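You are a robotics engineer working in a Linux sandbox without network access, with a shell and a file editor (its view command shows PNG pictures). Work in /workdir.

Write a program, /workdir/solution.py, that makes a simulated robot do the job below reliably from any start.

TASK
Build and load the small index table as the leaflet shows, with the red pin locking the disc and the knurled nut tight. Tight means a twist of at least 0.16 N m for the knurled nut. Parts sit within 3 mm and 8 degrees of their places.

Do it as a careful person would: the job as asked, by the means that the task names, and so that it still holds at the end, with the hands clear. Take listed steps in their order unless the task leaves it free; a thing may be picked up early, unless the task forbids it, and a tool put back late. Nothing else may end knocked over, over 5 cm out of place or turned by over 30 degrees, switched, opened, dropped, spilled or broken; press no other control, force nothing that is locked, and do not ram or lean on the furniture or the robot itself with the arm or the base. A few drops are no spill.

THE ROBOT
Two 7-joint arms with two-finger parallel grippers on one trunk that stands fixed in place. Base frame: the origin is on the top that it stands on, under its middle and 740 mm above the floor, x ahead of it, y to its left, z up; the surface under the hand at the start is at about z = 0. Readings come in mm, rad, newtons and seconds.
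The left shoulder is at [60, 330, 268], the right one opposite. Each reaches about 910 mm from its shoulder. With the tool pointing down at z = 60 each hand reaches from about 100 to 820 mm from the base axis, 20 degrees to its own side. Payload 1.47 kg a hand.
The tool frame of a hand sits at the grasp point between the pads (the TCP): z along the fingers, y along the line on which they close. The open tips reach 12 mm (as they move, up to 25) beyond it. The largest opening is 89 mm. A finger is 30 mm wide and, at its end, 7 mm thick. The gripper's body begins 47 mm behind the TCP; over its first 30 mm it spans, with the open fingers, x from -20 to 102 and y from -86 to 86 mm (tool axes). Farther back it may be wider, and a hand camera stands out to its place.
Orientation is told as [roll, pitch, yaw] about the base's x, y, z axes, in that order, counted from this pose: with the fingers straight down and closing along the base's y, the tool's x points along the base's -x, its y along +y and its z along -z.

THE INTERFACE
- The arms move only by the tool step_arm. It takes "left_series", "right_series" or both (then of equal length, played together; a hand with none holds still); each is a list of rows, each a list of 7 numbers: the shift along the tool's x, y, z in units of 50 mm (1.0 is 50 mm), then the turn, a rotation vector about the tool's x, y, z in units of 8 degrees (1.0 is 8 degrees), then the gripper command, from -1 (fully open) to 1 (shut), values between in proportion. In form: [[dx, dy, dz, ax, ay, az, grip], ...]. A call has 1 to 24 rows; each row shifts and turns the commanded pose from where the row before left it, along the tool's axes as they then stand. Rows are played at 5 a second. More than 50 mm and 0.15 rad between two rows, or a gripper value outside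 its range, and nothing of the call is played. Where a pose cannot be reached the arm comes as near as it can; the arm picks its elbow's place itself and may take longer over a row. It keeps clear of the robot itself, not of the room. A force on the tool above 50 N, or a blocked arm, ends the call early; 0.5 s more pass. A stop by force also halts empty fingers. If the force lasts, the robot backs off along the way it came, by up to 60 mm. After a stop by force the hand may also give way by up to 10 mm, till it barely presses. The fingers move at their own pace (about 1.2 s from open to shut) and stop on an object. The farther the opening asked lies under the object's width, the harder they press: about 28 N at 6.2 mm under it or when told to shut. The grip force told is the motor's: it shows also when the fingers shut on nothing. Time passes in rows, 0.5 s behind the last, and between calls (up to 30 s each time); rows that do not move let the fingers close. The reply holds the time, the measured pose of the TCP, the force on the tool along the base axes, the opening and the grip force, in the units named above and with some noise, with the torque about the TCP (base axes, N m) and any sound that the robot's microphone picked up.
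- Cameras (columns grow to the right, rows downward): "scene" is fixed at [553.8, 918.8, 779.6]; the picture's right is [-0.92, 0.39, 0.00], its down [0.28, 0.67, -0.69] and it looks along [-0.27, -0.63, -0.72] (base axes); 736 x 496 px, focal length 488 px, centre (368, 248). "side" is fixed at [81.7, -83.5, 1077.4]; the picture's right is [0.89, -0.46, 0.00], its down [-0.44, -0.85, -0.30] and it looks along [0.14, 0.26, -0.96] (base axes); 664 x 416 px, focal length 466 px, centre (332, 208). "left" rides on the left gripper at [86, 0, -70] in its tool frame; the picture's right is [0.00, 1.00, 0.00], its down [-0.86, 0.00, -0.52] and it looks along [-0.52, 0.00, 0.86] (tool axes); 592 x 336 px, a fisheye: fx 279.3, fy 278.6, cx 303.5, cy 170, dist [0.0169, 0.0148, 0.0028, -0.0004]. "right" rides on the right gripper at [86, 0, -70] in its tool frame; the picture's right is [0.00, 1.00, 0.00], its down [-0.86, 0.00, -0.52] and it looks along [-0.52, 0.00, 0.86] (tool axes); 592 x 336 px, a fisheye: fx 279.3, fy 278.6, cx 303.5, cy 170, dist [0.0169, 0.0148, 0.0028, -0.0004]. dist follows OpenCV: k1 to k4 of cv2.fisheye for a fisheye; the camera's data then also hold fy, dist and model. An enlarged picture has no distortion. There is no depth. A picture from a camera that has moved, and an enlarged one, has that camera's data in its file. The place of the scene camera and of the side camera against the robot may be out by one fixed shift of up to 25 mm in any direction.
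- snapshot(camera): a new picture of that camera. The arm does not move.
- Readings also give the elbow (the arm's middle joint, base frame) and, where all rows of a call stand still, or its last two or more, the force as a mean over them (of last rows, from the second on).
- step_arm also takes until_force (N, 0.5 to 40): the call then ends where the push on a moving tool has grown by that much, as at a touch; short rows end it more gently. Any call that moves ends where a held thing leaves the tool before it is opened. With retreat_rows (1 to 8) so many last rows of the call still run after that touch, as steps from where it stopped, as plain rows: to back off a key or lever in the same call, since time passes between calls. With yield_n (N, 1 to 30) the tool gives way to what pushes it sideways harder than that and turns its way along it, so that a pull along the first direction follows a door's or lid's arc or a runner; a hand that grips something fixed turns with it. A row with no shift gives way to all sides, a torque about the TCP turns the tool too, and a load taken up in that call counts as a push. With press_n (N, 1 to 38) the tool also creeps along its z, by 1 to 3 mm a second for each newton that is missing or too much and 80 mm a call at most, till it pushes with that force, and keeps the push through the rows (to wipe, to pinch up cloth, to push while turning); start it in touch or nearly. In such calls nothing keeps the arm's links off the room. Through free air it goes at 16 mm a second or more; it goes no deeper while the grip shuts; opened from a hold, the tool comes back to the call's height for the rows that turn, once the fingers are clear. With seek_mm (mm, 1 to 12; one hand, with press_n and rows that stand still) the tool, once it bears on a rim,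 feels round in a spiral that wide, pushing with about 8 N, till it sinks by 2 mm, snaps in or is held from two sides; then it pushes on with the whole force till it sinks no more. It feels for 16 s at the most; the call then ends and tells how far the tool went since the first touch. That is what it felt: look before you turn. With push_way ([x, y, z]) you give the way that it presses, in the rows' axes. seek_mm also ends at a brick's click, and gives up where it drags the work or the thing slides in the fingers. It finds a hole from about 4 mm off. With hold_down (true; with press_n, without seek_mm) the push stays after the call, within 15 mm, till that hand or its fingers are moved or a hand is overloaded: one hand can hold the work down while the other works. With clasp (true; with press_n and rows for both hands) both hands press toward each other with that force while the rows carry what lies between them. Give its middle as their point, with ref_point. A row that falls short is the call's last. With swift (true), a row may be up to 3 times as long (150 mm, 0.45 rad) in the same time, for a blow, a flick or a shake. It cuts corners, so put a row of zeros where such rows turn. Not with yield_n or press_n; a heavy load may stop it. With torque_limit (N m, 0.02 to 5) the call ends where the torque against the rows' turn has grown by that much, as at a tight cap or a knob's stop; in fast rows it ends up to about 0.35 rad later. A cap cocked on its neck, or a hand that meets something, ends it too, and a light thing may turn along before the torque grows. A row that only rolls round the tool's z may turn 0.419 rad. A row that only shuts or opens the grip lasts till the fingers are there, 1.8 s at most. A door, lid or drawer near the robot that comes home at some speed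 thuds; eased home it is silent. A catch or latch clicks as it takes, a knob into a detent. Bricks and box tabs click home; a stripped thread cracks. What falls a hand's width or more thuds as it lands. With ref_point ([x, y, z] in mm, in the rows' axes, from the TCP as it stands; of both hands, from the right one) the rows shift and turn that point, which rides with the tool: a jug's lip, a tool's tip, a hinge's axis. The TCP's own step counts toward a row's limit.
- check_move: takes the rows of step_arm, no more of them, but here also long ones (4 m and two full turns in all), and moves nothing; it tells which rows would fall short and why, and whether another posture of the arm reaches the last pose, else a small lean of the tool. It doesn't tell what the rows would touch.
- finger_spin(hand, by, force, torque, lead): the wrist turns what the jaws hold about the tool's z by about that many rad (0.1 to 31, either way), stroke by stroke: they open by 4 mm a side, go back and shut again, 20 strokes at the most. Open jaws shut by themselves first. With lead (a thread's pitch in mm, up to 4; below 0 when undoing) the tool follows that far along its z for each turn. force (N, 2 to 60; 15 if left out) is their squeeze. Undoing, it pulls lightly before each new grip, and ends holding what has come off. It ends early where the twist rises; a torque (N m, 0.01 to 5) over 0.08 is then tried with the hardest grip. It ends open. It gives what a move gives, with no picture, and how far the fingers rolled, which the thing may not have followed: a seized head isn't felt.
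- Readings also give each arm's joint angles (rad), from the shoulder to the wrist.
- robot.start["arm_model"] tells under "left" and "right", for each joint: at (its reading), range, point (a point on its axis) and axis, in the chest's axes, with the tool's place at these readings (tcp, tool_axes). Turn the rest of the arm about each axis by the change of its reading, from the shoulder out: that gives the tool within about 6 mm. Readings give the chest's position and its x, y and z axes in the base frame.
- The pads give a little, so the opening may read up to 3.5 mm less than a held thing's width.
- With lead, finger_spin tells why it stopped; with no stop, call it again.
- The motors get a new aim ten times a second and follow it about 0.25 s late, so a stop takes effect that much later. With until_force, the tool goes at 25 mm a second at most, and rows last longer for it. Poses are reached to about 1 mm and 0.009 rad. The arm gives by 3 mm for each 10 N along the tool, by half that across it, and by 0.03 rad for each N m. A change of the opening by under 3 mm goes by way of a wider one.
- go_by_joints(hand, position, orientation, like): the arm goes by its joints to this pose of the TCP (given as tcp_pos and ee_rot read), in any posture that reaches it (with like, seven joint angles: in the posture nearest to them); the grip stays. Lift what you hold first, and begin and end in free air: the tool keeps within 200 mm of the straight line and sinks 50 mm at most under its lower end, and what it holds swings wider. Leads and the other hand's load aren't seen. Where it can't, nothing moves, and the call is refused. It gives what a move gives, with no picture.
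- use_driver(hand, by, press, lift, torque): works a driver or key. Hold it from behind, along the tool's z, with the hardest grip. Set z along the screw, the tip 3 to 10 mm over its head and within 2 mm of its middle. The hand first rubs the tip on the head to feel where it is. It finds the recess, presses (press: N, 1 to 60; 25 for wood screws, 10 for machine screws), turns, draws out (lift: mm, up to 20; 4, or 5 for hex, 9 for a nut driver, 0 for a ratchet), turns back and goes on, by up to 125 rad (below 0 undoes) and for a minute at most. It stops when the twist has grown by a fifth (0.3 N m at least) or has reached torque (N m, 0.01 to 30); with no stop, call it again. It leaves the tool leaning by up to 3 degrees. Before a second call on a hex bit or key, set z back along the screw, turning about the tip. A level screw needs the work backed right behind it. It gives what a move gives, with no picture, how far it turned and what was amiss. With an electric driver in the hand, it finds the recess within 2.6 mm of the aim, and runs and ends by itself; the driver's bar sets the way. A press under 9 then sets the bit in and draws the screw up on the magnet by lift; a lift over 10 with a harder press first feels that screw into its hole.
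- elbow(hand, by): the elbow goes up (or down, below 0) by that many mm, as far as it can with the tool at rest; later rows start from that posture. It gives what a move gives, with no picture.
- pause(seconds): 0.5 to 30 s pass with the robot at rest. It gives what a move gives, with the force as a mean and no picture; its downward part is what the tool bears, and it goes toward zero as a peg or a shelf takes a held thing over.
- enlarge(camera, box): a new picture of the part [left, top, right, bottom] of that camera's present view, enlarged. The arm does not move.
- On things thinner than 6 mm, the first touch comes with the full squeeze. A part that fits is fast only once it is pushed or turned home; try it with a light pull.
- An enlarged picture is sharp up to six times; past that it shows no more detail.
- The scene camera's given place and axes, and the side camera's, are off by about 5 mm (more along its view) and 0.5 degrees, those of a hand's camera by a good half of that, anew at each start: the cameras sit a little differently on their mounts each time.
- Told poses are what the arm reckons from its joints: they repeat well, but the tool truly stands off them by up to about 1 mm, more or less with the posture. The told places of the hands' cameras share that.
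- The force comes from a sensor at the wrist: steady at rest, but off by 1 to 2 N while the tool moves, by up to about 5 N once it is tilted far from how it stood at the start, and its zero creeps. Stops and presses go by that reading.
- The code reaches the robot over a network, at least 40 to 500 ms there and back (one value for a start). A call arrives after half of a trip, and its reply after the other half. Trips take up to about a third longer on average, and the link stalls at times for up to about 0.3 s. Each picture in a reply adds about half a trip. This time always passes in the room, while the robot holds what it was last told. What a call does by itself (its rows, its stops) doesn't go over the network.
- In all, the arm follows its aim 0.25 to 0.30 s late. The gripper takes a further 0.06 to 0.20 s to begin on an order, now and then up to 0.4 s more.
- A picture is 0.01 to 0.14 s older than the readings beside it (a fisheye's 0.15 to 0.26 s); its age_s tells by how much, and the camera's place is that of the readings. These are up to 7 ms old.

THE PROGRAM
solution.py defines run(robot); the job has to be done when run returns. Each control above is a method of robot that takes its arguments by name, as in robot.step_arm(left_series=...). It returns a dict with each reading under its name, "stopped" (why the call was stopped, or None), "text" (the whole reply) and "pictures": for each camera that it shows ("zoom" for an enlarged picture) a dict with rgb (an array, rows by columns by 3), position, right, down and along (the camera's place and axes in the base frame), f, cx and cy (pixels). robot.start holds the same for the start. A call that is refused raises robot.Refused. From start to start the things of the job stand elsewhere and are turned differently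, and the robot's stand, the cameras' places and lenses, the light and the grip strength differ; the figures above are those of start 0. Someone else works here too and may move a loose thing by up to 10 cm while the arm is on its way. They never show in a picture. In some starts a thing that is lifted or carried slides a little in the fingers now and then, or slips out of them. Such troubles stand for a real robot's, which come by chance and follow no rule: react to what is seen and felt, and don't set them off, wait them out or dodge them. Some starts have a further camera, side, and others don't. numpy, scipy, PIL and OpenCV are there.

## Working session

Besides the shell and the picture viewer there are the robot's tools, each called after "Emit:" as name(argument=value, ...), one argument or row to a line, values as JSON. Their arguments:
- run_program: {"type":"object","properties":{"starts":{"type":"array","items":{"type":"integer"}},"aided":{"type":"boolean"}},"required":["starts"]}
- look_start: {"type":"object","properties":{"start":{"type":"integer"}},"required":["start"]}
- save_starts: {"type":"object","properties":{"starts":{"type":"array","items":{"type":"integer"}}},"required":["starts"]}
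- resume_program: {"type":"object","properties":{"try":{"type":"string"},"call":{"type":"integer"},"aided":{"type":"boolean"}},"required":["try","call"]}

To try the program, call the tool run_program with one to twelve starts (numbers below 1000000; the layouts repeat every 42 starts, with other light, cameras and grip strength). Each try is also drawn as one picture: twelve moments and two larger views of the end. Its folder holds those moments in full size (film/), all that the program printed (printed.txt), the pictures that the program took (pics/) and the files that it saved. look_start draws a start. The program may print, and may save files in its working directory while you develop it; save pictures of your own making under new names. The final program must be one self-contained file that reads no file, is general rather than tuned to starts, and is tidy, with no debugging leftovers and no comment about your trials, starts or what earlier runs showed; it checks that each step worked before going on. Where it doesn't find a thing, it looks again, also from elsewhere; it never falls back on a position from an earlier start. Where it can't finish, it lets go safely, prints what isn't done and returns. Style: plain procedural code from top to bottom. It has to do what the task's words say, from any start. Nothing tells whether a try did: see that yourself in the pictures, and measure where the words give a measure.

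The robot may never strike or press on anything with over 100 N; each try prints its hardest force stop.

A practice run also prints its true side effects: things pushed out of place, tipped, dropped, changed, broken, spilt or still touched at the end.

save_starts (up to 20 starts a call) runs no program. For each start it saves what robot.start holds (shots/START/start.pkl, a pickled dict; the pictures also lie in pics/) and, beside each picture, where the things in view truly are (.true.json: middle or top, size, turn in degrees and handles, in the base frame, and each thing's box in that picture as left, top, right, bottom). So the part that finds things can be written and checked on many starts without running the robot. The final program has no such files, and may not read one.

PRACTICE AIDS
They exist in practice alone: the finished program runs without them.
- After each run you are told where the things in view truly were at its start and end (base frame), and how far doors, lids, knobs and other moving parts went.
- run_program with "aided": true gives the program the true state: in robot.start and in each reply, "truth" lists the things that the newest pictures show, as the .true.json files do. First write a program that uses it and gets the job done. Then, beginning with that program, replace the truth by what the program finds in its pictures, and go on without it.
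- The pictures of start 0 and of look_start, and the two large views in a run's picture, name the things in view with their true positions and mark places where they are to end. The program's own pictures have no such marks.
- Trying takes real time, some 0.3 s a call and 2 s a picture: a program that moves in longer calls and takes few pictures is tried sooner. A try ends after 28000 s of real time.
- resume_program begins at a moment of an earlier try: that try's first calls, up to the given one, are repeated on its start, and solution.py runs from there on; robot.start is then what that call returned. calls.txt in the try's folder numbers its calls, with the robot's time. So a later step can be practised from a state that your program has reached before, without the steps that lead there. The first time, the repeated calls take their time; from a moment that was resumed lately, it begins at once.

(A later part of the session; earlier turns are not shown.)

```bash
cd /workdir && cat src/p3_see.py src/p3b_find.py src/p3c_room.py
```

```text
# ------------------------------------------------------------------ seeing

def outline(shapes, eye):
    """Points on the edges of a model that may show from the eye, and the edges' directions."""
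    points, ways = [s.points for s in shapes], [s.ways for s in shapes]
    for s in [s for s in shapes if s.flanks is not None]:
        toward, radius = eye[:2] - s.middle, s.half[0]
        for side in (-1, 1):
            t = np.arctan2(toward[1], toward[0]) + side * np.arccos(radius / max(radius, np.hypot(*toward)))
            points.append(s.flanks[:, None] * [0, 0, 1] + [*(s.middle + radius * np.array([np.cos(t), np.sin(t)])), 0])
            ways.append(0 * points[-1] + [0, 0, 1])
    return np.vstack(points), np.vstack(ways)


def blocked(shapes, points, eye, inset=0.4):
    """Which sight lines from the points to the eye pass through the solids."""
    ray = eye - points
    ray = np.where(abs(ray) < 1e-9, 1e-9, ray)
    hit = np.zeros(len(points), bool)
    for s in [s for s in shapes if s.solid]:
        a, b = (s.bottom + inset - points[:, 2]) / ray[:, 2], (s.top - inset - points[:, 2]) / ray[:, 2]
        enter, leave = np.maximum(np.minimum(a, b), 0), np.minimum(np.maximum(a, b), 1)
        offset, half = points[:, :2] - s.middle, s.half - inset
        if s.round:
            square, mixed = (ray[:, :2] ** 2).sum(1), (offset * ray[:, :2]).sum(1)
            root = np.sqrt(np.maximum(mixed ** 2 - square * ((offset ** 2).sum(1) - half[0] ** 2), 0))
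            a, b = (-mixed - root) / square, (-mixed + root) / square
        else:
            u, v = (-half - offset) / ray[:, :2], (half - offset) / ray[:, :2]
            a, b = np.minimum(u, v).max(1), np.maximum(u, v).min(1)
        hit |= np.minimum(leave, b) > np.maximum(enter, a)
    return hit


def project(view, points):
    local = carry(inverse(view.camera), points)
    return local[:, :2] / np.maximum(local[:, 2:], 1) * view.focal + view.centre


def unproject(view, pixels, height=0.0):
    rays = np.column_stack([(pixels - view.centre) / view.focal, np.ones(len(pixels))]) @ view.camera[:3, :3].T
    return view.camera[:3, 3] + rays * ((height - view.camera[2, 3]) / np.minimum(rays[:, 2:], -1e-3))


def sample(image, pixels):
    """The image's values at the pixels, which come in an array of any shape."""
    flat = np.clip(np.round(pixels).astype(int), 0, [image.shape[1] - 1, image.shape[0] - 1])
    return image[flat[..., 1], flat[..., 0]]


def in_frame(view, pixels, border=4):
    return (pixels > border).all(-1) & (pixels < np.array(view.image.shape[1::-1]) - 1 - border).all(-1)


def shown_edges(view, kind, place, screens=()):
    """The model's edge points that the view shows: in the room, in pixels, and their normals."""
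    eye = view.camera[:3, 3]
    local_eye = carry(inverse(place), eye)
    points, ways = outline(SHAPES[kind], local_eye)
    free = ~blocked(SHAPES[kind], points, local_eye)
    points, ways = carry(place, points[free]), ways[free] @ place[:3, :3].T
    free = np.ones(len(points), bool)
    for shapes, frame in screens:
        free &= ~blocked(shapes, carry(inverse(frame), points), carry(inverse(frame), eye), -0.3)
    points, ways = points[free], ways[free]
    pixels = project(view, points)
    along = project(view, points + 0.1 * ways) - pixels
    along /= np.maximum(np.linalg.norm(along, axis=1, keepdims=True), 1e-9)
    return points, pixels, np.column_stack([-along[:, 1], along[:, 0]])


def match_edges(view, kind, place, screens, span):
    """For each edge point in view: its place, how far off the picture has it, the way to there, its contrast."""
    points, pixels, normals = shown_edges(view, kind, place, screens)
    keep = in_frame(view, pixels)
    points, pixels, normals = points[keep], pixels[keep], normals[keep]
    if len(points) < 12:
        return np.zeros((0, 3)), np.zeros(0), np.zeros((0, 3)), np.zeros(0)
    scale = carry(inverse(view.camera), points)[:, 2] / view.focal
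    span = max(2.0, span / np.median(scale))
    steps = np.arange(-int(span) - 3, int(span) + 4)
    profile = 0
    for aside in (-1.5, 0, 1.5):
        line = pixels[:, None] + normals[:, None] * steps[:, None] + aside * (normals[:, ::-1] * [-1, 1])[:, None]
        line = line.astype(np.float32)
        profile = profile + cv2.remap(view.image, line[..., 0], line[..., 1], cv2.INTER_LINEAR,
                                      borderMode=cv2.BORDER_REPLICATE) / 3
    slope = np.linalg.norm(profile[:, 2:] - profile[:, :-2], axis=2) / 2
    before, here, after, steps = slope[:, :-2], slope[:, 1:-1], slope[:, 2:], steps[2:-2]
    merit = np.sqrt(here) * ((here >= before) & (here > after)) * np.exp(-(steps / span) ** 2)
    best = np.arange(len(points)), merit.argmax(1)
    peak = 0.5 * (before[best] - after[best]) / np.minimum(before[best] - 2 * here[best] + after[best], -1e-6)
    offsets = (steps[best[1]] + np.clip(peak, -1, 1)) * scale
    ways = np.column_stack([normals, -(normals * (pixels - view.centre)).sum(1) / view.focal])
    return points, offsets, ways @ view.camera[:3, :3].T, here[best] * (merit[best] > 0)


def twist_rows(points, ways, frame):
    """How a small shift and turn in the frame move the points along the ways."""
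    points, ways = carry(inverse(frame), points), ways @ frame[:3, :3]
    return np.hstack([ways, np.radians(np.cross(points, ways))])


def robust_step(rows, offsets, spread, drift, span):
    """The least-squares step, heeding outliers little, with the unknowns held within their spreads."""
    pull, step = 0.3 / np.asarray(spread, float) ** 2, np.zeros(rows.shape[1])
    for _ in range(6):
        weight = 1 / (1 + ((rows @ step - offsets) / (0.35 * span)) ** 2)
        step = np.linalg.solve(rows.T @ (rows * weight[:, None]) + np.diag(pull),
                               rows.T @ (weight * offsets) - pull * drift)
    return step


def twisted(frame, step):
    return frame @ pose(step[:3], turn(*step[3:])) @ inverse(frame)


def fit(view, kind, place, spread, screens=(), spans=(2.5, 1.8, 1.2, 0.8, 0.6, 0.5), frame=None):
    """Moves the model onto the picture's edges; gives its pose and the share of its edges found.

    spread tells how far it may shift along and turn about the frame's axes (the room's, if none)."""
    frame = pose(place[:3, 3]) if frame is None else frame
    drift = np.zeros(6)
    for span in spans:
        points, offsets, ways, contrast = match_edges(view, kind, place, screens, span)
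        good = contrast > 1.5
        if good.sum() < 10:
            return place, 0.0
        step = robust_step(twist_rows(points[good], ways[good], frame), offsets[good], spread, drift, span)
        place, drift = twisted(frame, step) @ place, drift + step
    return place, support(view, kind, place, screens)


def support(view, kind, place, screens=()):
    points, offsets, _, contrast = match_edges(view, kind, place, screens, 0.6)
    if not len(points):
        return 0.0
    tolerance = max(0.7, 1.1 * apart(view.camera, place) / view.focal)
    return float(np.mean((abs(offsets) < tolerance) * np.clip((contrast - 0.7) / 2.0, 0, 1)))


def colour_masks(view):
    """Sorts the pixels by their colour as measured against the green of the bench."""
    logs = np.log(view.image + 4)
    tint = np.dstack([logs[..., 0] - logs[..., 1], logs[..., 2] - logs[..., 1], logs[..., 1]])
    few = tint[::4, ::4].reshape(-1, 3)
    green = few[(few[:, 0] < -0.16) & (few[:, 1] < -0.05) & (few[:, 1] > -0.42) & (few[:, 2] > 3.7)]
    bench = np.median(green, axis=0) if len(green) > 200 else np.array([-0.3, -0.24, 4.8])
    red, blue, light = np.moveaxis(tint - bench, 2, 0)
    plain = (red > 0.12) & (red < 0.42) & (blue > -0.04) & (blue < 0.32)
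    return dict(bench=(red < 0.12) & (red > -0.3) & (abs(blue) < 0.13) & (light > -0.75) & (light < 0.6),
                white=plain & (light > -0.1), grey=plain & (light > -0.65),
                dark=(red > 0.05) & (red < 0.42) & (abs(blue - 0.1) < 0.25) & (light < -0.15),
                yellow=(red > 0.3) & (red < 0.85) & (blue < -0.35), blue=(blue > 0.35) & (red < 0.15), red=red > 0.85)


def edge_maps(view):
    """Where the picture has edges, one map for each of eight directions."""
    dx, dy = (cv2.Sobel(view.image, cv2.CV_32F, *order, scale=0.125) for order in ((1, 0), (0, 1)))
    xx, yy, xy = (dx * dx).sum(2), (dy * dy).sum(2), (dx * dy).sum(2)
    angle, slope = 0.5 * np.arctan2(2 * xy, xx - yy), np.sqrt(xx + yy)
    rows, columns = np.indices(slope.shape, np.float32)
    for side in (-1, 1):
        beside = cv2.remap(np.sqrt(xx + yy), columns + side * np.cos(angle), rows + side * np.sin(angle),
                           cv2.INTER_LINEAR)
        slope = slope * (slope >= beside)
    strength = np.clip((slope - 1) / 4, 0, 1)
    maps = [strength * np.clip(np.cos(2 * (angle - k * np.pi / 8)) * 2.5 - 1.2, 0, 1) for k in range(8)]
    return np.array([cv2.GaussianBlur(cv2.dilate(m.astype(np.float32), np.ones((3, 3))), (0, 0), 0.7) for m in maps])


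def likely_places(view, maps, seeds, kind, rest, period, spot):
    """Slides the model's edges over the seed pixels; gives the best scores with their poses."""
    found = []
    patches = ndimage.label(seeds, np.ones((3, 3)))[0][::2, ::2]
    rows, columns = np.nonzero(patches)
    groups = patches[rows, columns] * 100 + rows // 50 * 10 + columns // 50
    mark = carry(rest, spot)
    size = maps.shape[1:]
    for group in np.unique(groups):
        pixels = 2 * np.column_stack([columns, rows])[groups == group]
        if len(pixels) < 4:
            continue
        anchor = unproject(view, pixels.mean(0)[None], mark[2])[0]
        for yaw in np.arange(0, max(period, 1), 6 if RADIUS[kind] > 40 else 10):
            place = level(anchor[0], anchor[1], 0, yaw) @ shifted(rest, -mark[0], -mark[1])
            _, edge, normals = shown_edges(view, kind, place)
            way = np.round(np.arctan2(normals[:, 1], normals[:, 0]) * 8 / np.pi).astype(int) % 8
            at = np.round(edge - pixels.mean(0)).astype(int) @ [1, size[1]] + way * size[0] * size[1]
            scores = maps.take((pixels @ [1, size[1]])[:, None] + at, mode="clip").mean(1)
            if scores.max() > 0.36:
                there = unproject(view, pixels[None, scores.argmax()], mark[2])[0]
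                found.append((scores.max(), shifted(place, *(there - anchor))))
    best = []
    for _, place in sorted(found, key=lambda entry: -entry[0]):
        if len(best) < 8 and all(apart(place, other) > 8 for other in best):
            best.append(place)
    return best


def rim_pixels(view, kind, place, gap):
    """Pixels just outside the model's silhouette."""
    corners = cv2.convexHull(project(view, carry(place, HULL[kind])).astype(np.float32))[:, 0]
    lengths = np.r_[0, np.cumsum(np.linalg.norm(np.roll(corners, -1, 0) - corners, axis=1))]
    along = np.linspace(0, lengths[-1], 40, endpoint=False)
    rim = np.column_stack([np.interp(along, lengths[:-1], corners[:, k], period=lengths[-1]) for k in (0, 1)])
    outward = rim - corners.mean(0)
    return rim + outward / np.linalg.norm(outward, axis=1, keepdims=True) * gap


def on_bench(view, kind, place, spans, screens=()):
    """Fits a thing that can only slide and turn on the bench."""
    return fit(view, kind, place, [8, 8, 0.01, 0.01, 0.01, 8], screens, spans, pose(middle(kind, place)))


def detect(view, kinds):
    """The things of these kinds that lie in the view, as (score, kind, pose)."""
    masks, maps = colour_masks(view), edge_maps(view)
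    pixel = view.camera[2, 3] / view.focal
    inland = ndimage.distance_transform_edt(~masks["bench"]) * pixel
    spans = np.array([3, 2.2, 1.6, 1.2, 1.0]) * pixel
    found = []
    for model, rest, period, marks in RESTS:
        kind = {"socket": "base", "wheel": "disc"}.get(model, model)
        if kind not in kinds:
            continue
        colour, spot = marks[0]
        seeds = masks[colour] & (inland < (55 if model == "socket" else RADIUS[model] + 5))
        for place in likely_places(view, maps, seeds, model, rest, period, spot):
            place, score = on_bench(view, model, place, spans)
            if score < 0.5 or not sample(masks[colour], project(view, carry(place, [spot])))[0]:
                continue
            near = np.array(list(itertools.product((-1, 0, 1), repeat=2))) * 1.5 / pixel
            wrong = sum(not sample(masks[c], project(view, carry(place, [p])) + near).any() for c, p in marks)
            if kind != model:
                offset, yaws = (SOCKET, range(0, 360, 90)) if kind == "base" else ((0, 0), range(0, 90, 6))
                turned = [place @ level(0, 0, 0, yaw) @ level(-offset[0], -offset[1]) for yaw in yaws]
                place, score = max((on_bench(view, kind, t, np.r_[6, 5, 4, spans]) for t in turned),
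                                   key=lambda result: result[1])
            rim = rim_pixels(view, kind, place, 4 / pixel)
            inside = in_frame(view, rim)
            if inside.mean() > (0.3 if kind != model else 0.8):
                free = sample(masks["bench"] | masks["yellow"], rim[inside]).mean()
                score *= min(1, 0.45 + 0.65 * free) * (0.8 + 0.2 * inside.mean()) * 0.8 ** wrong
                found.append((score, kind, place))
    return [entry for entry in found if entry[0] > 0.5]


def best_guesses(found):
    """Keeps, of several readings of one thing, the best."""
    kept = []
    for score, kind, place in sorted(found, key=lambda entry: (entry[1] not in ("base", "disc"), -entry[0])):
        here = middle(kind, place)[:2]
        if all(np.linalg.norm(here - middle(k, p)[:2]) > 0.55 * (RADIUS[kind] + RADIUS[k]) for _, k, p in kept):
            kept.append((score, kind, place))
    return sorted(kept, key=lambda entry: -entry[0])


# ------------------------------------------------------------------ the room round the gripper

MAP_CORNER, MAP_SIZE = np.array([-140.0, -800.0]), (1900, 1000)
MARGINS = (1, 3, 6, 12)
TRUNK = [rod(108, 0, 60), rod(90, 0, 100), box(200, 58, 0, 126, -27), rod(128, 0, 14, 60, 330), rod(128, 0, 14, 60, -330)]
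POLES = [rod(96, 0, 330, 60, 330), rod(96, 0, 330, 60, -330), rod(44, 0, 500, -5)]
STATURE = 65


def gripper_shapes(opening):
    """The gripper as groups of solids in the tool's frame: fingers, palm, camera, wrist."""
    tip, groups = finger_reach(opening), [[], [], [], []]
    for side in (-1, 1):
        for group, thickness, near, far in ((0, 7, 0, 6), (0, 14.5, 6, 44), (1, 32, 44, 60)):
            groups[group].append(box(30, thickness, tip - far, tip - near, 0, side * (opening + thickness) / 2, ""))
    groups[1] += [box(36, max(opening + 84, 144), -100, min(tip - 60, -47), edges=""),
                  box(50, 90, -77, -46.5, 4.5, edges=""), box(20, 90, -77, -60, 35, edges=""), box(80, 100, -150, -77, edges="")]
    groups[2].append(box(43, 44, -110, -68, 91.5, edges=""))
    groups[3].append(rod(96, -290, -150, edges=""))
    return groups


@functools.lru_cache(maxsize=None)
def gripper_points(opening):
    return [hull_points(shapes, spacing) for shapes, spacing in zip(gripper_shapes(opening), (6, 11, 9, 20))]


def finger_screen(tool, opening):
    groups = gripper_shapes(opening)
    return groups[0] + groups[1][:2], tool


def stamp(heights, shapes, place):
    """Raises the height map to the solids."""
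    for s in [s for s in shapes if s.solid]:
        points = carry(place, hull_points([s], 3.0 if s.half[0] < 30 else 12.0))
        corners = cv2.convexHull(np.round(points[:, :2] - MAP_CORNER).astype(np.int32))
        covered = cv2.fillConvexPoly(np.zeros(MAP_SIZE, np.int16), corners, int(round(points[:, 2].max())))
        np.maximum(heights, covered, out=heights)


def grown(image, radius):
    return cv2.dilate(image, cv2.getStructuringElement(cv2.MORPH_ELLIPSE, (2 * radius + 1,) * 2))


def silhouettes(view, bodies):
    mask = np.zeros(view.image.shape[:2], np.uint8)
    for shapes, place in bodies:
        for s in [s for s in shapes if s.solid]:
            points = carry(place, hull_points([s], max(6.0, s.half[0] / 4)))
            if carry(inverse(view.camera), points)[:, 2].min() > 15:
                cv2.fillConvexPoly(mask, cv2.convexHull(np.round(project(view, points)).astype(np.int32)), 1)
    return grown(mask, 6) > 0


def tape_cells(yellow):
    """The band of cells that the line of yellow tape runs in."""
    rows, columns = np.indices(yellow.shape)
    lines = [np.round(rows + slope * columns).astype(int) + 100 for slope in np.linspace(-0.12, 0.12, 25)]
    counts = [ndimage.uniform_filter1d(np.bincount(line[yellow], minlength=1) * 1.0, 7) for line in lines]
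    best = int(np.argmax([count.max() for count in counts]))
    return (abs(lines[best] - counts[best].argmax()) < 8) & (counts[best].max() > 100)


def map_strangers(views, things):
    """A height map of what stands on the bench besides the parts: other work, leaflets, the wall."""
    rows, columns = np.indices((MAP_SIZE[0] // 2, MAP_SIZE[1] // 2))
    cells = np.column_stack([2 * columns.ravel() + MAP_CORNER[0], 2 * rows.ravel() + MAP_CORNER[1], 0 * rows.ravel()])
    bench, yellow, excused, covered = (np.zeros(rows.shape, bool) for _ in range(4))
    for view in views:
        masks, pixels = colour_masks(view), project(view, cells).reshape(*rows.shape, 2)
        shown = in_frame(view, pixels) & ~sample(silhouettes(view, [finger_screen(view.tool, FULL_OPEN)]), pixels)
        known = silhouettes(view, [(SHAPES[t.kind], t.place) for t in things] + [(TRUNK + POLES, np.eye(4))])
        for total, mask in ((bench, masks["bench"]), (yellow, masks["yellow"]), (excused, known)):
            total |= shown & sample(mask, pixels)
        covered |= shown
    bench |= tape_cells(yellow) & ndimage.binary_dilation(yellow, iterations=2)
    strange = ndimage.binary_opening(covered & ~bench & ~excused, iterations=2)
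    heights = np.where(ndimage.binary_fill_holes(strange), STATURE, 0)
    bare = np.where(ndimage.binary_opening(bench, iterations=3), columns, 0)
    wall = np.percentile(bare.max(1)[bare.max(1) > 300], 75)
    foot = np.where(columns < wall - 30, bare, 0).max(1)
    foot = ndimage.minimum_filter1d(np.where((foot > 260) & (foot < wall - 45), foot, wall), 5)[:, None]
    heights = np.where(columns > foot, np.minimum(14 + 3.7 * (columns - foot), 300), heights)
    heights[columns > wall] = 600
    heights = grown(cv2.resize(heights.astype(np.int16), MAP_SIZE[::-1], interpolation=cv2.INTER_NEAREST), 2)
    stamp(heights, TRUNK, np.eye(4))
    return heights


def map_room(job, without=None):
    """Renews the height maps, one for each margin that the gripper may keep."""
    heights = job.strangers.copy()
    for thing in [t for t in job.things if t is not without]:
        stamp(heights, SHAPES[thing.kind], thing.place)
    job.heights = np.dstack([grown(heights, margin) for margin in MARGINS])


def heights_under(job, points):
    return sample(job.heights, points[:, :2] - MAP_CORNER)


def wrist_place(hand, tool):
    """Where the arm's wrist joint stands for this pose of the tool."""
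    flange = tool[:3, 3] - 247 * tool[:3, 2]
    outward = np.cross(tool[:3, 2], turn(z=heading(flange - SHOULDER[hand]))[:, 1])
    return flange - 76 * outward / max(np.linalg.norm(outward), 1e-6)


BALL = 55 * np.array([v for v in itertools.product((-1, 0, 1), repeat=3) if any(v)]) / 1.4


def crowding(job, hand, tool, opening):
    """A cost for how near the gripper comes to other things; infinite where it would touch."""
    groups = [carry(tool, points) for points in gripper_points(opening)] + [wrist_place(hand, tool) + BALL]
    cost = 0.0
    for points, room, prices in zip(groups, (0, 0.5, 1, 1, 1), [(4, 1.5, 0.4)] + [(6, 3, 1)] * 4):
        hit = (points[:, 2:] - room * np.array(MARGINS) + 0.6 < heights_under(job, points)).any(0)
        cost += np.inf if hit[0] else max([0] + [price for price, near in zip(prices, hit[1:]) if near])
    points = np.vstack(groups[:4])
    gap = min(np.linalg.norm(points[:, :2] - s.middle, axis=1).min() - s.half[0] for s in POLES)
    return cost + (np.inf if gap < 0 else max(0.0, 30 - gap) / 10)


def headroom(job, hand, tool, opening, load=None):
    """How much higher the tool has to be for the gripper and its load to pass over everything."""
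    points = np.vstack(gripper_points(opening) + ([] if load is None else [load]))
    points = np.vstack([carry(tool, points), wrist_place(hand, tool) + BALL])
    return max(0.0, float((heights_under(job, points)[:, -1] + 22 - points[:, 2]).max()))
```

```bash
cd /workdir && cat src/p4_move.py src/p5_look.py src/p6_plan.py
```

```text
# ------------------------------------------------------------------ moving

def told_pose(reply, hand):
    axes = Rotation.from_euler("xyz", reply[hand + "_ee_rot"]).as_matrix() @ DOWN
    return pose(reply[hand + "_tcp_pos"], axes)


def note(job, hand, reply):
    """Keeps the commanded pose in step with the arm; tells whether it got where it was sent."""
    job.reply = reply
    told, aim = told_pose(reply, hand), job.aim[hand]
    arrived = not reply["stopped"] and apart(told, aim) < 4 and angle_between(told, aim) < 2
    job.aim[hand] = blend(aim, told, 0.4) if arrived else told
    return arrived


def blend(a, b, share):
    step = Rotation.from_matrix(a[:3, :3].T @ b[:3, :3]).as_rotvec(degrees=True)
    return pose(a[:3, 3] + share * (b[:3, 3] - a[:3, 3]), a[:3, :3] @ turn(*step * share))


def rows_through(start, poses, grip, step=40.0, swing=7.5):
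    """Rows for step_arm through these poses, and the pose that each row ends in."""
    rows, ends = [], [start]
    for goal in poses:
        begin = ends[-1]
        count = int(max(apart(begin, goal) / step, angle_between(begin, goal) / swing)) + 1
        for k in range(1, count + 1):
            ends.append(blend(begin, goal, k / count))
            change = inverse(ends[-2]) @ ends[-1]
            spin = Rotation.from_matrix(change[:3, :3]).as_rotvec(degrees=True)
            rows.append([float(v) for v in (*change[:3, 3] / 50, *spin / 8, grip)])
    return rows, ends[1:]


def move(job, hand, poses, step=40.0, **guard):
    """Moves through the poses and comes to rest; False where the arm stopped or fell short."""
    rows, ends = rows_through(job.aim[hand], list(poses) + [poses[-1]] * 2, job.grip[hand], step)
    for first in range(0, len(rows), 24):
        reply = job.robot.step_arm(**{hand + "_series": rows[first:first + 24]}, **guard)
        job.aim[hand] = ends[first:first + 24][-1]
        if first + 24 < len(rows) and not reply["stopped"] and apart(told_pose(reply, hand), job.aim[hand]) < 4:
            continue
        if not note(job, hand, reply):
            return False
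    return True


def stand(job, hand, rows=2, **options):
    """Plays rows that stand still, for the fingers to move or the tool to press."""
    job.reply = job.robot.step_arm(**{hand + "_series": [[0.0] * 6 + [job.grip[hand]]] * rows}, **options)
    if options:
        job.aim[hand] = told_pose(job.reply, hand)
    return job.reply


def set_fingers(job, hand, opening):
    job.opening[hand], job.grip[hand] = opening, grip_command(opening)
    return stand(job, hand)[hand + "_width"]


def park_pose(hand):
    return from_polar(hand, [380, 75 * SIDE[hand], 330, 180, 0, 0])


def park_by_joints(job, hand):
    """Brings an arm that stands in free air to its side, in its natural posture."""
    goal = park_pose(hand)
    angles = Rotation.from_matrix(goal[:3, :3] @ DOWN).as_euler("xyz")
    reply = job.robot.go_by_joints(hand=hand, position=goal[:3, 3].tolist(), orientation=angles.tolist(),
                                   like=PARK_JOINTS)
    job.reply, job.aim[hand] = reply, told_pose(reply, hand)


def sweep(hand, start, goal):
    """Poses from start to goal round the shoulder, without the wrist passing its stop."""
    a, b = polar(hand, start), polar(hand, goal)
    wide_a, wide_b = a.copy(), b.copy()
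    if abs(a[3] - b[3]) > 15 or abs(a[1] - b[1]) > 15 or abs(a[5] - b[5]) > 8:
        wide_a[0], wide_b[0] = np.clip([a[0], b[0]], 260, 420 if abs(a[1] - b[1]) > 15 else 700)
    poses = [start]
    for u, v in ((a, wide_a), (wide_a, wide_b), (wide_b, b)):
        d = v - u
        length = np.linalg.norm([d[0], np.radians(d[1]) * max(u[0], v[0]), d[2]])
        count = int(np.ceil(max(length / 28, np.hypot(d[1] + d[3], d[5]) / 7, abs(d[4]) / 7) - 1e-6))
        poses += [from_polar(hand, u + d * k / count) for k in range(1, count + 1)]
    return poses


def travel(job, hand, goal, load=None):
    """Goes to the goal, or to as far above it as is safe, passing over whatever stands in the way."""
    poses = sweep(hand, job.aim[hand], goal)
    floor = np.array([p[2, 3] + headroom(job, hand, p, job.opening[hand], load) for p in poses])
    index = np.arange(len(poses))
    heights = (ndimage.maximum_filter1d(floor, 3) - 25 * abs(index[:, None] - index)).max(1)
    path = [shifted(p, z=min(h, 450) - p[2, 3]) for p, h in zip([*poses, goal], [*heights, floor[-1]])]
    return move(job, hand, path, 40 if load is None else 30)


def use(job, hand):
    """Gets the other arm out of this one's way."""
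    other = HANDS[1 - HANDS.index(hand)]
    if apart(job.aim[other], park_pose(other)) > 20:
        park(job, other)
    job.hand = hand


def park(job, hand):
    travel(job, hand, park_pose(hand))
    if job.aim[hand][2, 3] > 250:
        park_by_joints(job, hand)


def reach_cost(hand, tool):
    """A cost for how near the arm is to the ends of its reach and of its wrist's turn."""
    _, bearing, _, wrist, _, tilt = polar(hand, tool)
    span, wrist = np.linalg.norm(wrist_place(hand, tool) - SHOULDER[hand]), min(wrist, 360 - wrist)
    other = np.linalg.norm(carry(tool, [(0, 0, -90), (0, 0, -250)])[:, :2] - SHOULDER[hand][:2] * [1, -1], axis=1).min()
    if not 105 < span < 643 or wrist < 14 or abs(bearing) > 150 or abs(tilt) > 81 or other < 125:
        return np.inf
    return max(0, 190 - other) / 8 + max(0, span - 560) / 40 + max(0, 190 - span) / 25 + max(0, 135 - span) / 5 + max(0, 60 - wrist) / 25


def reachable(job, hand, tool, opening, above=60):
    """Asks the robot whether the arm can come to this pose from above."""
    use(job, hand)
    start = job.aim[hand]
    poses = sweep(hand, shifted(start, z=max(0, 120 - start[2, 3])), shifted(tool, z=above))
    poses = [poses[k] for k in np.unique(np.linspace(0, len(poses) - 1, 22).round().astype(int))]
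    rows, _ = rows_through(start, poses + [tool], grip_command(opening), 1e6, 1e6)
    try:
        return "every row is in reach" in job.robot.check_move(**{hand + "_series": rows})["text"]
    except job.robot.Refused:
        return False


def photo(job, hand, box):
    """An enlarged picture from a hand camera, with the tool's pose at that moment."""
    picture = job.robot.enlarge(camera=hand, box=[int(v) for v in box])["pictures"]["zoom"]
    u, _, v = np.linalg.svd(np.column_stack([picture["right"], picture["down"], picture["along"]]))
    told = pose(picture["position"], u @ v)
    return SimpleNamespace(
        hand=hand, tool=told @ inverse(MOUNT), camera=told @ inverse(MOUNT) @ job.mount[hand],
        image=cv2.GaussianBlur(np.asarray(picture["rgb"], np.float32), (0, 0), 0.8),
        focal=float(picture["f"]), centre=np.array([picture["cx"], picture["cy"]]) - 0.5)


def photo_of(job, hand, points, margin):
    """An enlarged picture that holds these points with a margin round each."""
    rays = carry(inverse(job.aim[hand] @ job.mount[hand]), points)
    distance = np.linalg.norm(rays, axis=1)
    across = np.maximum(np.hypot(rays[:, 0], rays[:, 1]), 1e-6)
    pixels = rays[:, :2] * (280 * np.arctan2(across, rays[:, 2]) / across)[:, None] + [303.5, 170]
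    room = 280 * np.arctan(margin / distance)[:, None]
    low, high = (pixels - room).min(0), (pixels + room).max(0)
    size = int(np.clip((high - low).max(), 100, 300))
    corner = np.clip((low + high - size) / 2, 0, [592 - size, 336 - size]).astype(int)
    return photo(job, hand, [*corner, *corner + size])


# ------------------------------------------------------------------ looking round

def overhead(point, height, yaw, tilt=20):
    """The tool's pose that has its camera this high over the point."""
    axes = tool_axes(yaw, tilt)
    return pose(np.array([point[0], point[1], height]) - axes @ MOUNT[:3, 3], axes)


def survey(job, shift=0.0):
    """Pictures of the whole bench from above."""
    views = []
    for hand, stations in (("right", (-470, -215)), ("left", (790, 540, 290, 40))):
        use(job, hand)
        job.opening[hand], job.grip[hand] = FULL_OPEN, -1.0
        for y in stations:
            travel(job, hand, overhead((340 - abs(shift) / 2, y + shift), 500, -90 * SIDE[hand]))
            views += [photo(job, hand, (left, 0, left + 220, 220)) for left in (112, 275)]
    return views


def new_thing(kind, place):
    return SimpleNamespace(kind=kind, place=place, seat=None, relays=0)


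def is_taken(job, kind, place, others):
    """Whether this sighting is one of the other things, or was found false before."""
    here = middle(kind, place)[:2]
    return (any(np.linalg.norm(here - middle(t.kind, t.place)[:2]) < 0.6 * RADIUS[t.kind] for t in others)
            or any(k == kind and np.linalg.norm(here - xy) < 15 for k, xy in job.false_sightings))


def take_stock(job, views):
    """Lists the loose things that the survey shows and maps everything else on the bench."""
    for view in views:
        view.camera = view.tool @ job.mount[view.hand]
    fitted = list(job.fitted.values())
    wanted = {kind: count - sum(t.kind == kind for t in fitted) for kind, count in COUNT.items()}
    found = [entry for view in views for entry in detect(view, [kind for kind in wanted if wanted[kind]])]
    job.things = fitted.copy()
    for _, kind, place in best_guesses(found):
        if wanted[kind] and not is_taken(job, kind, place, fitted):
            wanted[kind] -= 1
            job.things.append(new_thing(kind, place))
    job.strangers = map_strangers(views, job.things)
    map_room(job)


def viewpoints(job, hand, point, heights_and_wrists):
    """Goes to each pose over the point that the arm can reach, and yields there."""
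    bearing = heading(point - SHOULDER[hand])
    for height, wrist, tilt, aside in heights_and_wrists:
        tool = overhead(point, height, bearing + wrist, tilt)
        tool = tool @ pose(((tilt - 20) * height / 160, aside, 0))
        if (reach_cost(hand, tool) < 2.5 and headroom(job, hand, tool, FULL_OPEN) < 60
                and reachable(job, hand, tool, FULL_OPEN, 0) and travel(job, hand, tool)):
            yield


def calibrate(job, hand):
    """Finds how the hand's camera truly sits, from several views of the largest thing in easy reach."""
    radii = [np.linalg.norm(t.place[:2, 3] - SHOULDER[hand][:2]) for t in job.things]
    near = [(RADIUS[t.kind] - max(0, r - 560) - max(0, 220 - r), k) for k, (t, r) in enumerate(zip(job.things, radii))
            if r < 720 and RADIUS[t.kind] > 20]
    if not near:
        return
    thing, views = job.things[max(near)[1]], []
    low, centre = max(170, 2.1 * RADIUS[thing.kind]), middle(thing.kind, thing.place) * [1, 1, 0]
    plan = [(low, 65, 0, 0), (low + 60, 115, 15, 70), (low, 160, 0, 0), (low + 60, 205, 15, -70), (low, 250, 0, 0),
            (low, 295, 0, 0)]
    for _ in viewpoints(job, hand, centre, plan):
        views.append(photo_of(job, hand, [centre], RADIUS[thing.kind] + 12))
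    seen = [on_bench(view, thing.kind, thing.place, (9, 7, 5, 4, 3, 2, 1.5)) for view in views]
    views = [view for view, (_, score) in zip(views, seen) if score > 0.5]
    if len(views) < 2:
        return
    spread = np.r_[3, 3, 3, 0.4, 0.4, 0.4, 10, 10, 0.1, 0.01, 0.01, 3, [0.5, 0.5, 0.5, 0.1, 0.1, 0.1] * len(views)]
    total, start = np.zeros(len(spread)), thing.place
    starts = [place for place, score in seen if score > 0.5]
    for k, span in enumerate((1.5, 2, 1.5, 1.2, 1.0, 0.8, 0.8)):
        job.mount[hand] = MOUNT @ pose(total[:3], turn(*total[3:6]))
        thing.place = twisted(pose(centre), total[6:12]) @ start
        rows, offsets = [], []
        for n, view in enumerate(views):
            own = slice(12 + 6 * n, 18 + 6 * n)
            view.camera = view.tool @ pose(total[own][:3], turn(*total[own][3:])) @ job.mount[hand]
            matched = thing.place if k else starts[n]
            points, offset, ways, contrast = match_edges(view, thing.kind, matched,
                                                         [finger_screen(view.tool, FULL_OPEN)], span)
            offset = offset + ((points - carry(thing.place @ inverse(matched), points)) * ways).sum(1)
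            block = np.zeros((len(points), len(spread)))
            block[:, :6], block[:, own] = -twist_rows(points, ways, view.camera), -twist_rows(points, ways, view.tool)
            block[:, 6:12] = twist_rows(points, ways, pose(centre))
            rows.append(block[contrast > 1.5])
            offsets.append(offset[contrast > 1.5])
        total += robust_step(np.vstack(rows), np.concatenate(offsets), spread, total, span)
    job.mount[hand] = MOUNT @ pose(total[:3], turn(*total[3:6]))


def look_again(job, thing, hands=HANDS):
    """Looks from higher up round the place where the thing was; True if it is found there."""
    point, others = middle(thing.kind, thing.place), [t for t in job.things if t is not thing and t.seat is None]
    height = 480 if RADIUS[thing.kind] > 60 else 360
    for hand in sorted(hands, key=lambda h: abs(np.linalg.norm(point[:2] - SHOULDER[h][:2]) - 380)):
        plan = [(height, wrist, 20, 0) for wrist in (180, 120, 240, 70, 290)]
        for count, _ in enumerate(viewpoints(job, hand, point, plan)):
            view = photo(job, hand, (188, 0, 418, 230))
            for score, kind, place in best_guesses(detect(view, [thing.kind])):
                if score > 0.58 and not is_taken(job, kind, place, others):
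                    thing.place = place
                    return True
            if count:
                return False
    return False


def look_at(job, hand, tool, point, radius, load=None, also=()):
    """Hovers near this pose of the tool, backing off so that the camera looks steeply on the point."""
    ahead = turn(z=polar(hand, tool)[[1, 3]].sum()) @ [-1, 0, 0]
    lens = tool[:3, :3] @ MOUNT[:3, 3]
    tool = shifted(tool, z=max(0, point[2] + max(95, 2.2 * radius) - tool[2, 3] - lens[2]))
    for back in (50, 25, 0):
        there = shifted(tool, *-ahead * np.clip(lens @ ahead - 36, 0, back))
        there = shifted(there, z=headroom(job, hand, there, job.opening[hand], load))
        x, _, z = carry(inverse(there), point) - MOUNT[:3, 3]
        if not back or -x > 0.8 * radius and reach_cost(hand, there) < 4 and reachable(job, hand, there, job.opening[hand], 0):
            break
    if not travel(job, hand, there, load):
        return None
    return photo_of(job, hand, [point, *(carry(job.aim[hand], p) for p in also)], radius)


def screens_for(job, view, thing):
    """What may hide the thing in this view: the fingers and the things round it."""
    near = [t for t in job.things if t is not thing and t is not job.held
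            and np.linalg.norm(middle(t.kind, t.place) - view.camera[:3, 3]) < 320]
    return [finger_screen(view.tool, job.opening[view.hand])] + [(SHAPES[t.kind], t.place) for t in near]


def best_fit(view, kind, places, spread, screens, frame, enough):
    """Fits from one first guess after another, until a fit is good enough."""
    best = places[0], 0.0
    for place in places:
        best = max(best, fit(view, kind, place, spread, screens, frame=frame), key=lambda result: result[1])
        if best[1] > enough:
            break
    return best


def around(place, steps=(4, 8)):
    return [place] + [shifted(place, r * np.cos(t), r * np.sin(t)) for r in steps for t in np.arange(6) * np.pi / 3]


# ------------------------------------------------------------------ choosing a grasp

TILTS = (0, -12, 12, -22, 22, -32, 32, 45)


def grasps(thing):
    """The ways to grip the thing as it lies, each with a cost for how little it bears or how much it leans."""
    upright, floor = thing.place[2, 2] > 0.9, carry(thing.place, HULL[thing.kind])[:, 2].min()
    found = []
    for spec in GRIPS[thing.kind]:
        frames = [thing.place @ frame for frame in spec.frames]
        for frame, flip, tilt in itertools.product([f for f in frames if abs(f[2, 1]) < 0.15], (-90, 90), TILTS):
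            axes, face = tool_axes(heading(frame[:3, 1]) + flip, tilt), carry(frame, spec.face)
            aside = np.r_[axes[:2, 0], 0] / np.hypot(*axes[:2, 0])
            for slide, low in itertools.product(spec.slides, spec.lows if upright else (2,)):
                tips = pose(np.r_[frame[:2, 3], floor + low + 15 * abs(axes[2, 0])] + slide * aside, axes)
                local = carry(inverse(tips), face)
                touched = face[(abs(local[:, 0]) < 14.5) & (local[:, 2] < 0) & (local[:, 2] > -35)]
                bite = np.ptp(touched, axis=0).max() if len(touched) else 0
                if bite > 3:
                    cost = spec.cost + abs(slide) / 12 + 0.6 * max(0, 6 - bite) + abs(tilt) / (15 if upright else 60)
                    tool = tips @ pose((0, 0, -finger_reach(spec.width)))
                    found.append(SimpleNamespace(tool=tool, width=spec.width, gap=spec.gap, cost=cost,
                                                 point=carry(inverse(thing.place), touched.mean(0))))
    return found


def seat_of(job, step, host_place=None):
    host = job.fitted[step.host]
    seat = (host.place if host_place is None else host_place) @ inverse(host.seat) @ step.seat
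    return level(*seat[:3, 3], heading(seat[:3, 0]))


def spare_spots(job, thing, then):
    """Free places on the bench from which the thing can be taken as the plan "then" holds it, with their costs."""
    room = ndimage.distance_transform_edt(job.heights[::4, ::4, 0] <= 0) * 4
    spots = []
    for x, y in itertools.product(range(130, 520, 15), range(-560, 800, 15)):
        free = sample(room, (np.array([x, y]) - MAP_CORNER) / 4) - RADIUS[thing.kind]
        radii = {h: np.hypot(x - SHOULDER[h][0], y - SHOULDER[h][1]) for h in HANDS}
        if free > 14 and 220 < radii[then.hand] < 660:
            way = np.linalg.norm([x, y] - thing.place[:2, 3])
            spots.append((max(0, 55 - free) / 10 + abs(radii[then.hand] - 400) / 200 + way / 400, x, y, radii))
    chosen = []
    for giver in HANDS:
        mine = []
        for cost, x, y, radii in sorted(spots, key=lambda s: s[0] + max(0, abs(s[3][giver] - 400) - 140) / 40):
            if len(mine) < 4 and 220 < radii[giver] < 680 and all(np.hypot(x - u, y - v) > 50 for _, u, v in mine):
                mine.append((cost, x, y))
        chosen += mine
    rest = shifted(thing.place, *-middle(thing.kind, thing.place) * [1, 1, 0])
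    rest = shifted(rest, z=-carry(rest, HULL[thing.kind])[:, 2].min())
    places = [(level(x, y, 0, yaw) @ rest, cost) for cost, x, y in chosen for yaw in range(0, 360, 30)]
    return [(place, cost + stop_cost(job, then.hand, place @ inverse(then.held), then.width + 11))
            for place, cost in places]


def alike(a, b, distance, angle):
    return apart(a, b) < distance and angle_between(a, b) < angle


def stop_cost(job, hand, tool, opening):
    """What speaks against opening or shutting the fingers in this pose."""
    cost = reach_cost(hand, tool)
    if cost == np.inf:
        return cost
    return cost + crowding(job, hand, tool, opening) + 3 * sum(h == hand and alike(tool, t, 25, 20) for h, t in job.mishaps)


def cheapest(job, thing, targets, limit=np.inf, anywhere=False):
    """The cheapest plan that takes the thing to one of the targets; with anywhere, wherever it may lie."""
    stops, plans, verdicts = {}, [], []

    def stop(hand, tool, opening):
        key = (hand, opening, *np.round(tool[:3].ravel() * 20 + 0.013).astype(int))
        if key not in stops:
            stops[key] = SimpleNamespace(tool=tool, opening=opening, cost=stop_cost(job, hand, tool, opening))
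        return stops[key]

    def in_reach(hand, there):
        known = [ok for h, tool, ok in verdicts if h == hand and alike(tool, there.tool, 1 if ok else 6, 5)]
        if not known:
            known.append(len(verdicts) < 150 and reachable(job, hand, there.tool, there.opening))
            verdicts.append((hand, there.tool, known[0]))
        return known[0]

    choices = [(2 * g.cost + 0.4 * (hand != job.hand), hand, g) for g in grasps(thing) for hand in HANDS]
    for bound, hand, grasp in sorted((c for c in choices if c[0] < limit), key=lambda c: c[0]) + [(limit, None, None)]:
        while plans and plans[0][0] < bound:
            plan = heapq.heappop(plans)[-1]
            if (anywhere or in_reach(plan.hand, plan.pick)) and in_reach(plan.hand, plan.drop):
                return plan
        if grasp is None:
            return None
        pick, held = stop(hand, grasp.tool, grasp.width + 11), inverse(grasp.tool) @ thing.place
        bound += 0 if anywhere else pick.cost
        for target, extra in targets if bound < limit else []:
            drop = stop(hand, target @ inverse(held), grasp.width + 2 * grasp.gap)
            if bound + drop.cost + extra < limit and (thing.kind != "nut" or extra or on_axis(held)):
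                plan = SimpleNamespace(hand=hand, thing=thing, width=grasp.width, point=grasp.point, held=held, pick=pick,
                                       drop=drop, target=target, price=bound + drop.cost + extra, relay=extra > 0)
                heapq.heappush(plans, (plan.price, id(plan), plan))


def on_axis(held):
    return abs(held[2, 2]) > 0.999 and np.hypot(*held[:2, 3]) < 1


def choose_plan(job, thing, targets, may_relay):
    """The best way to bring the thing to one of the targets, or first to a spare spot."""
    map_room(job, without=thing)
    targets = [(target, 0) for target in targets]
    direct = cheapest(job, thing, targets)
    limit = np.inf if direct is None else direct.price - 5
    then = cheapest(job, thing, targets, limit, anywhere=True) if may_relay else None
    return then and cheapest(job, thing, spare_spots(job, thing, then), limit - then.price + 3) or direct
```

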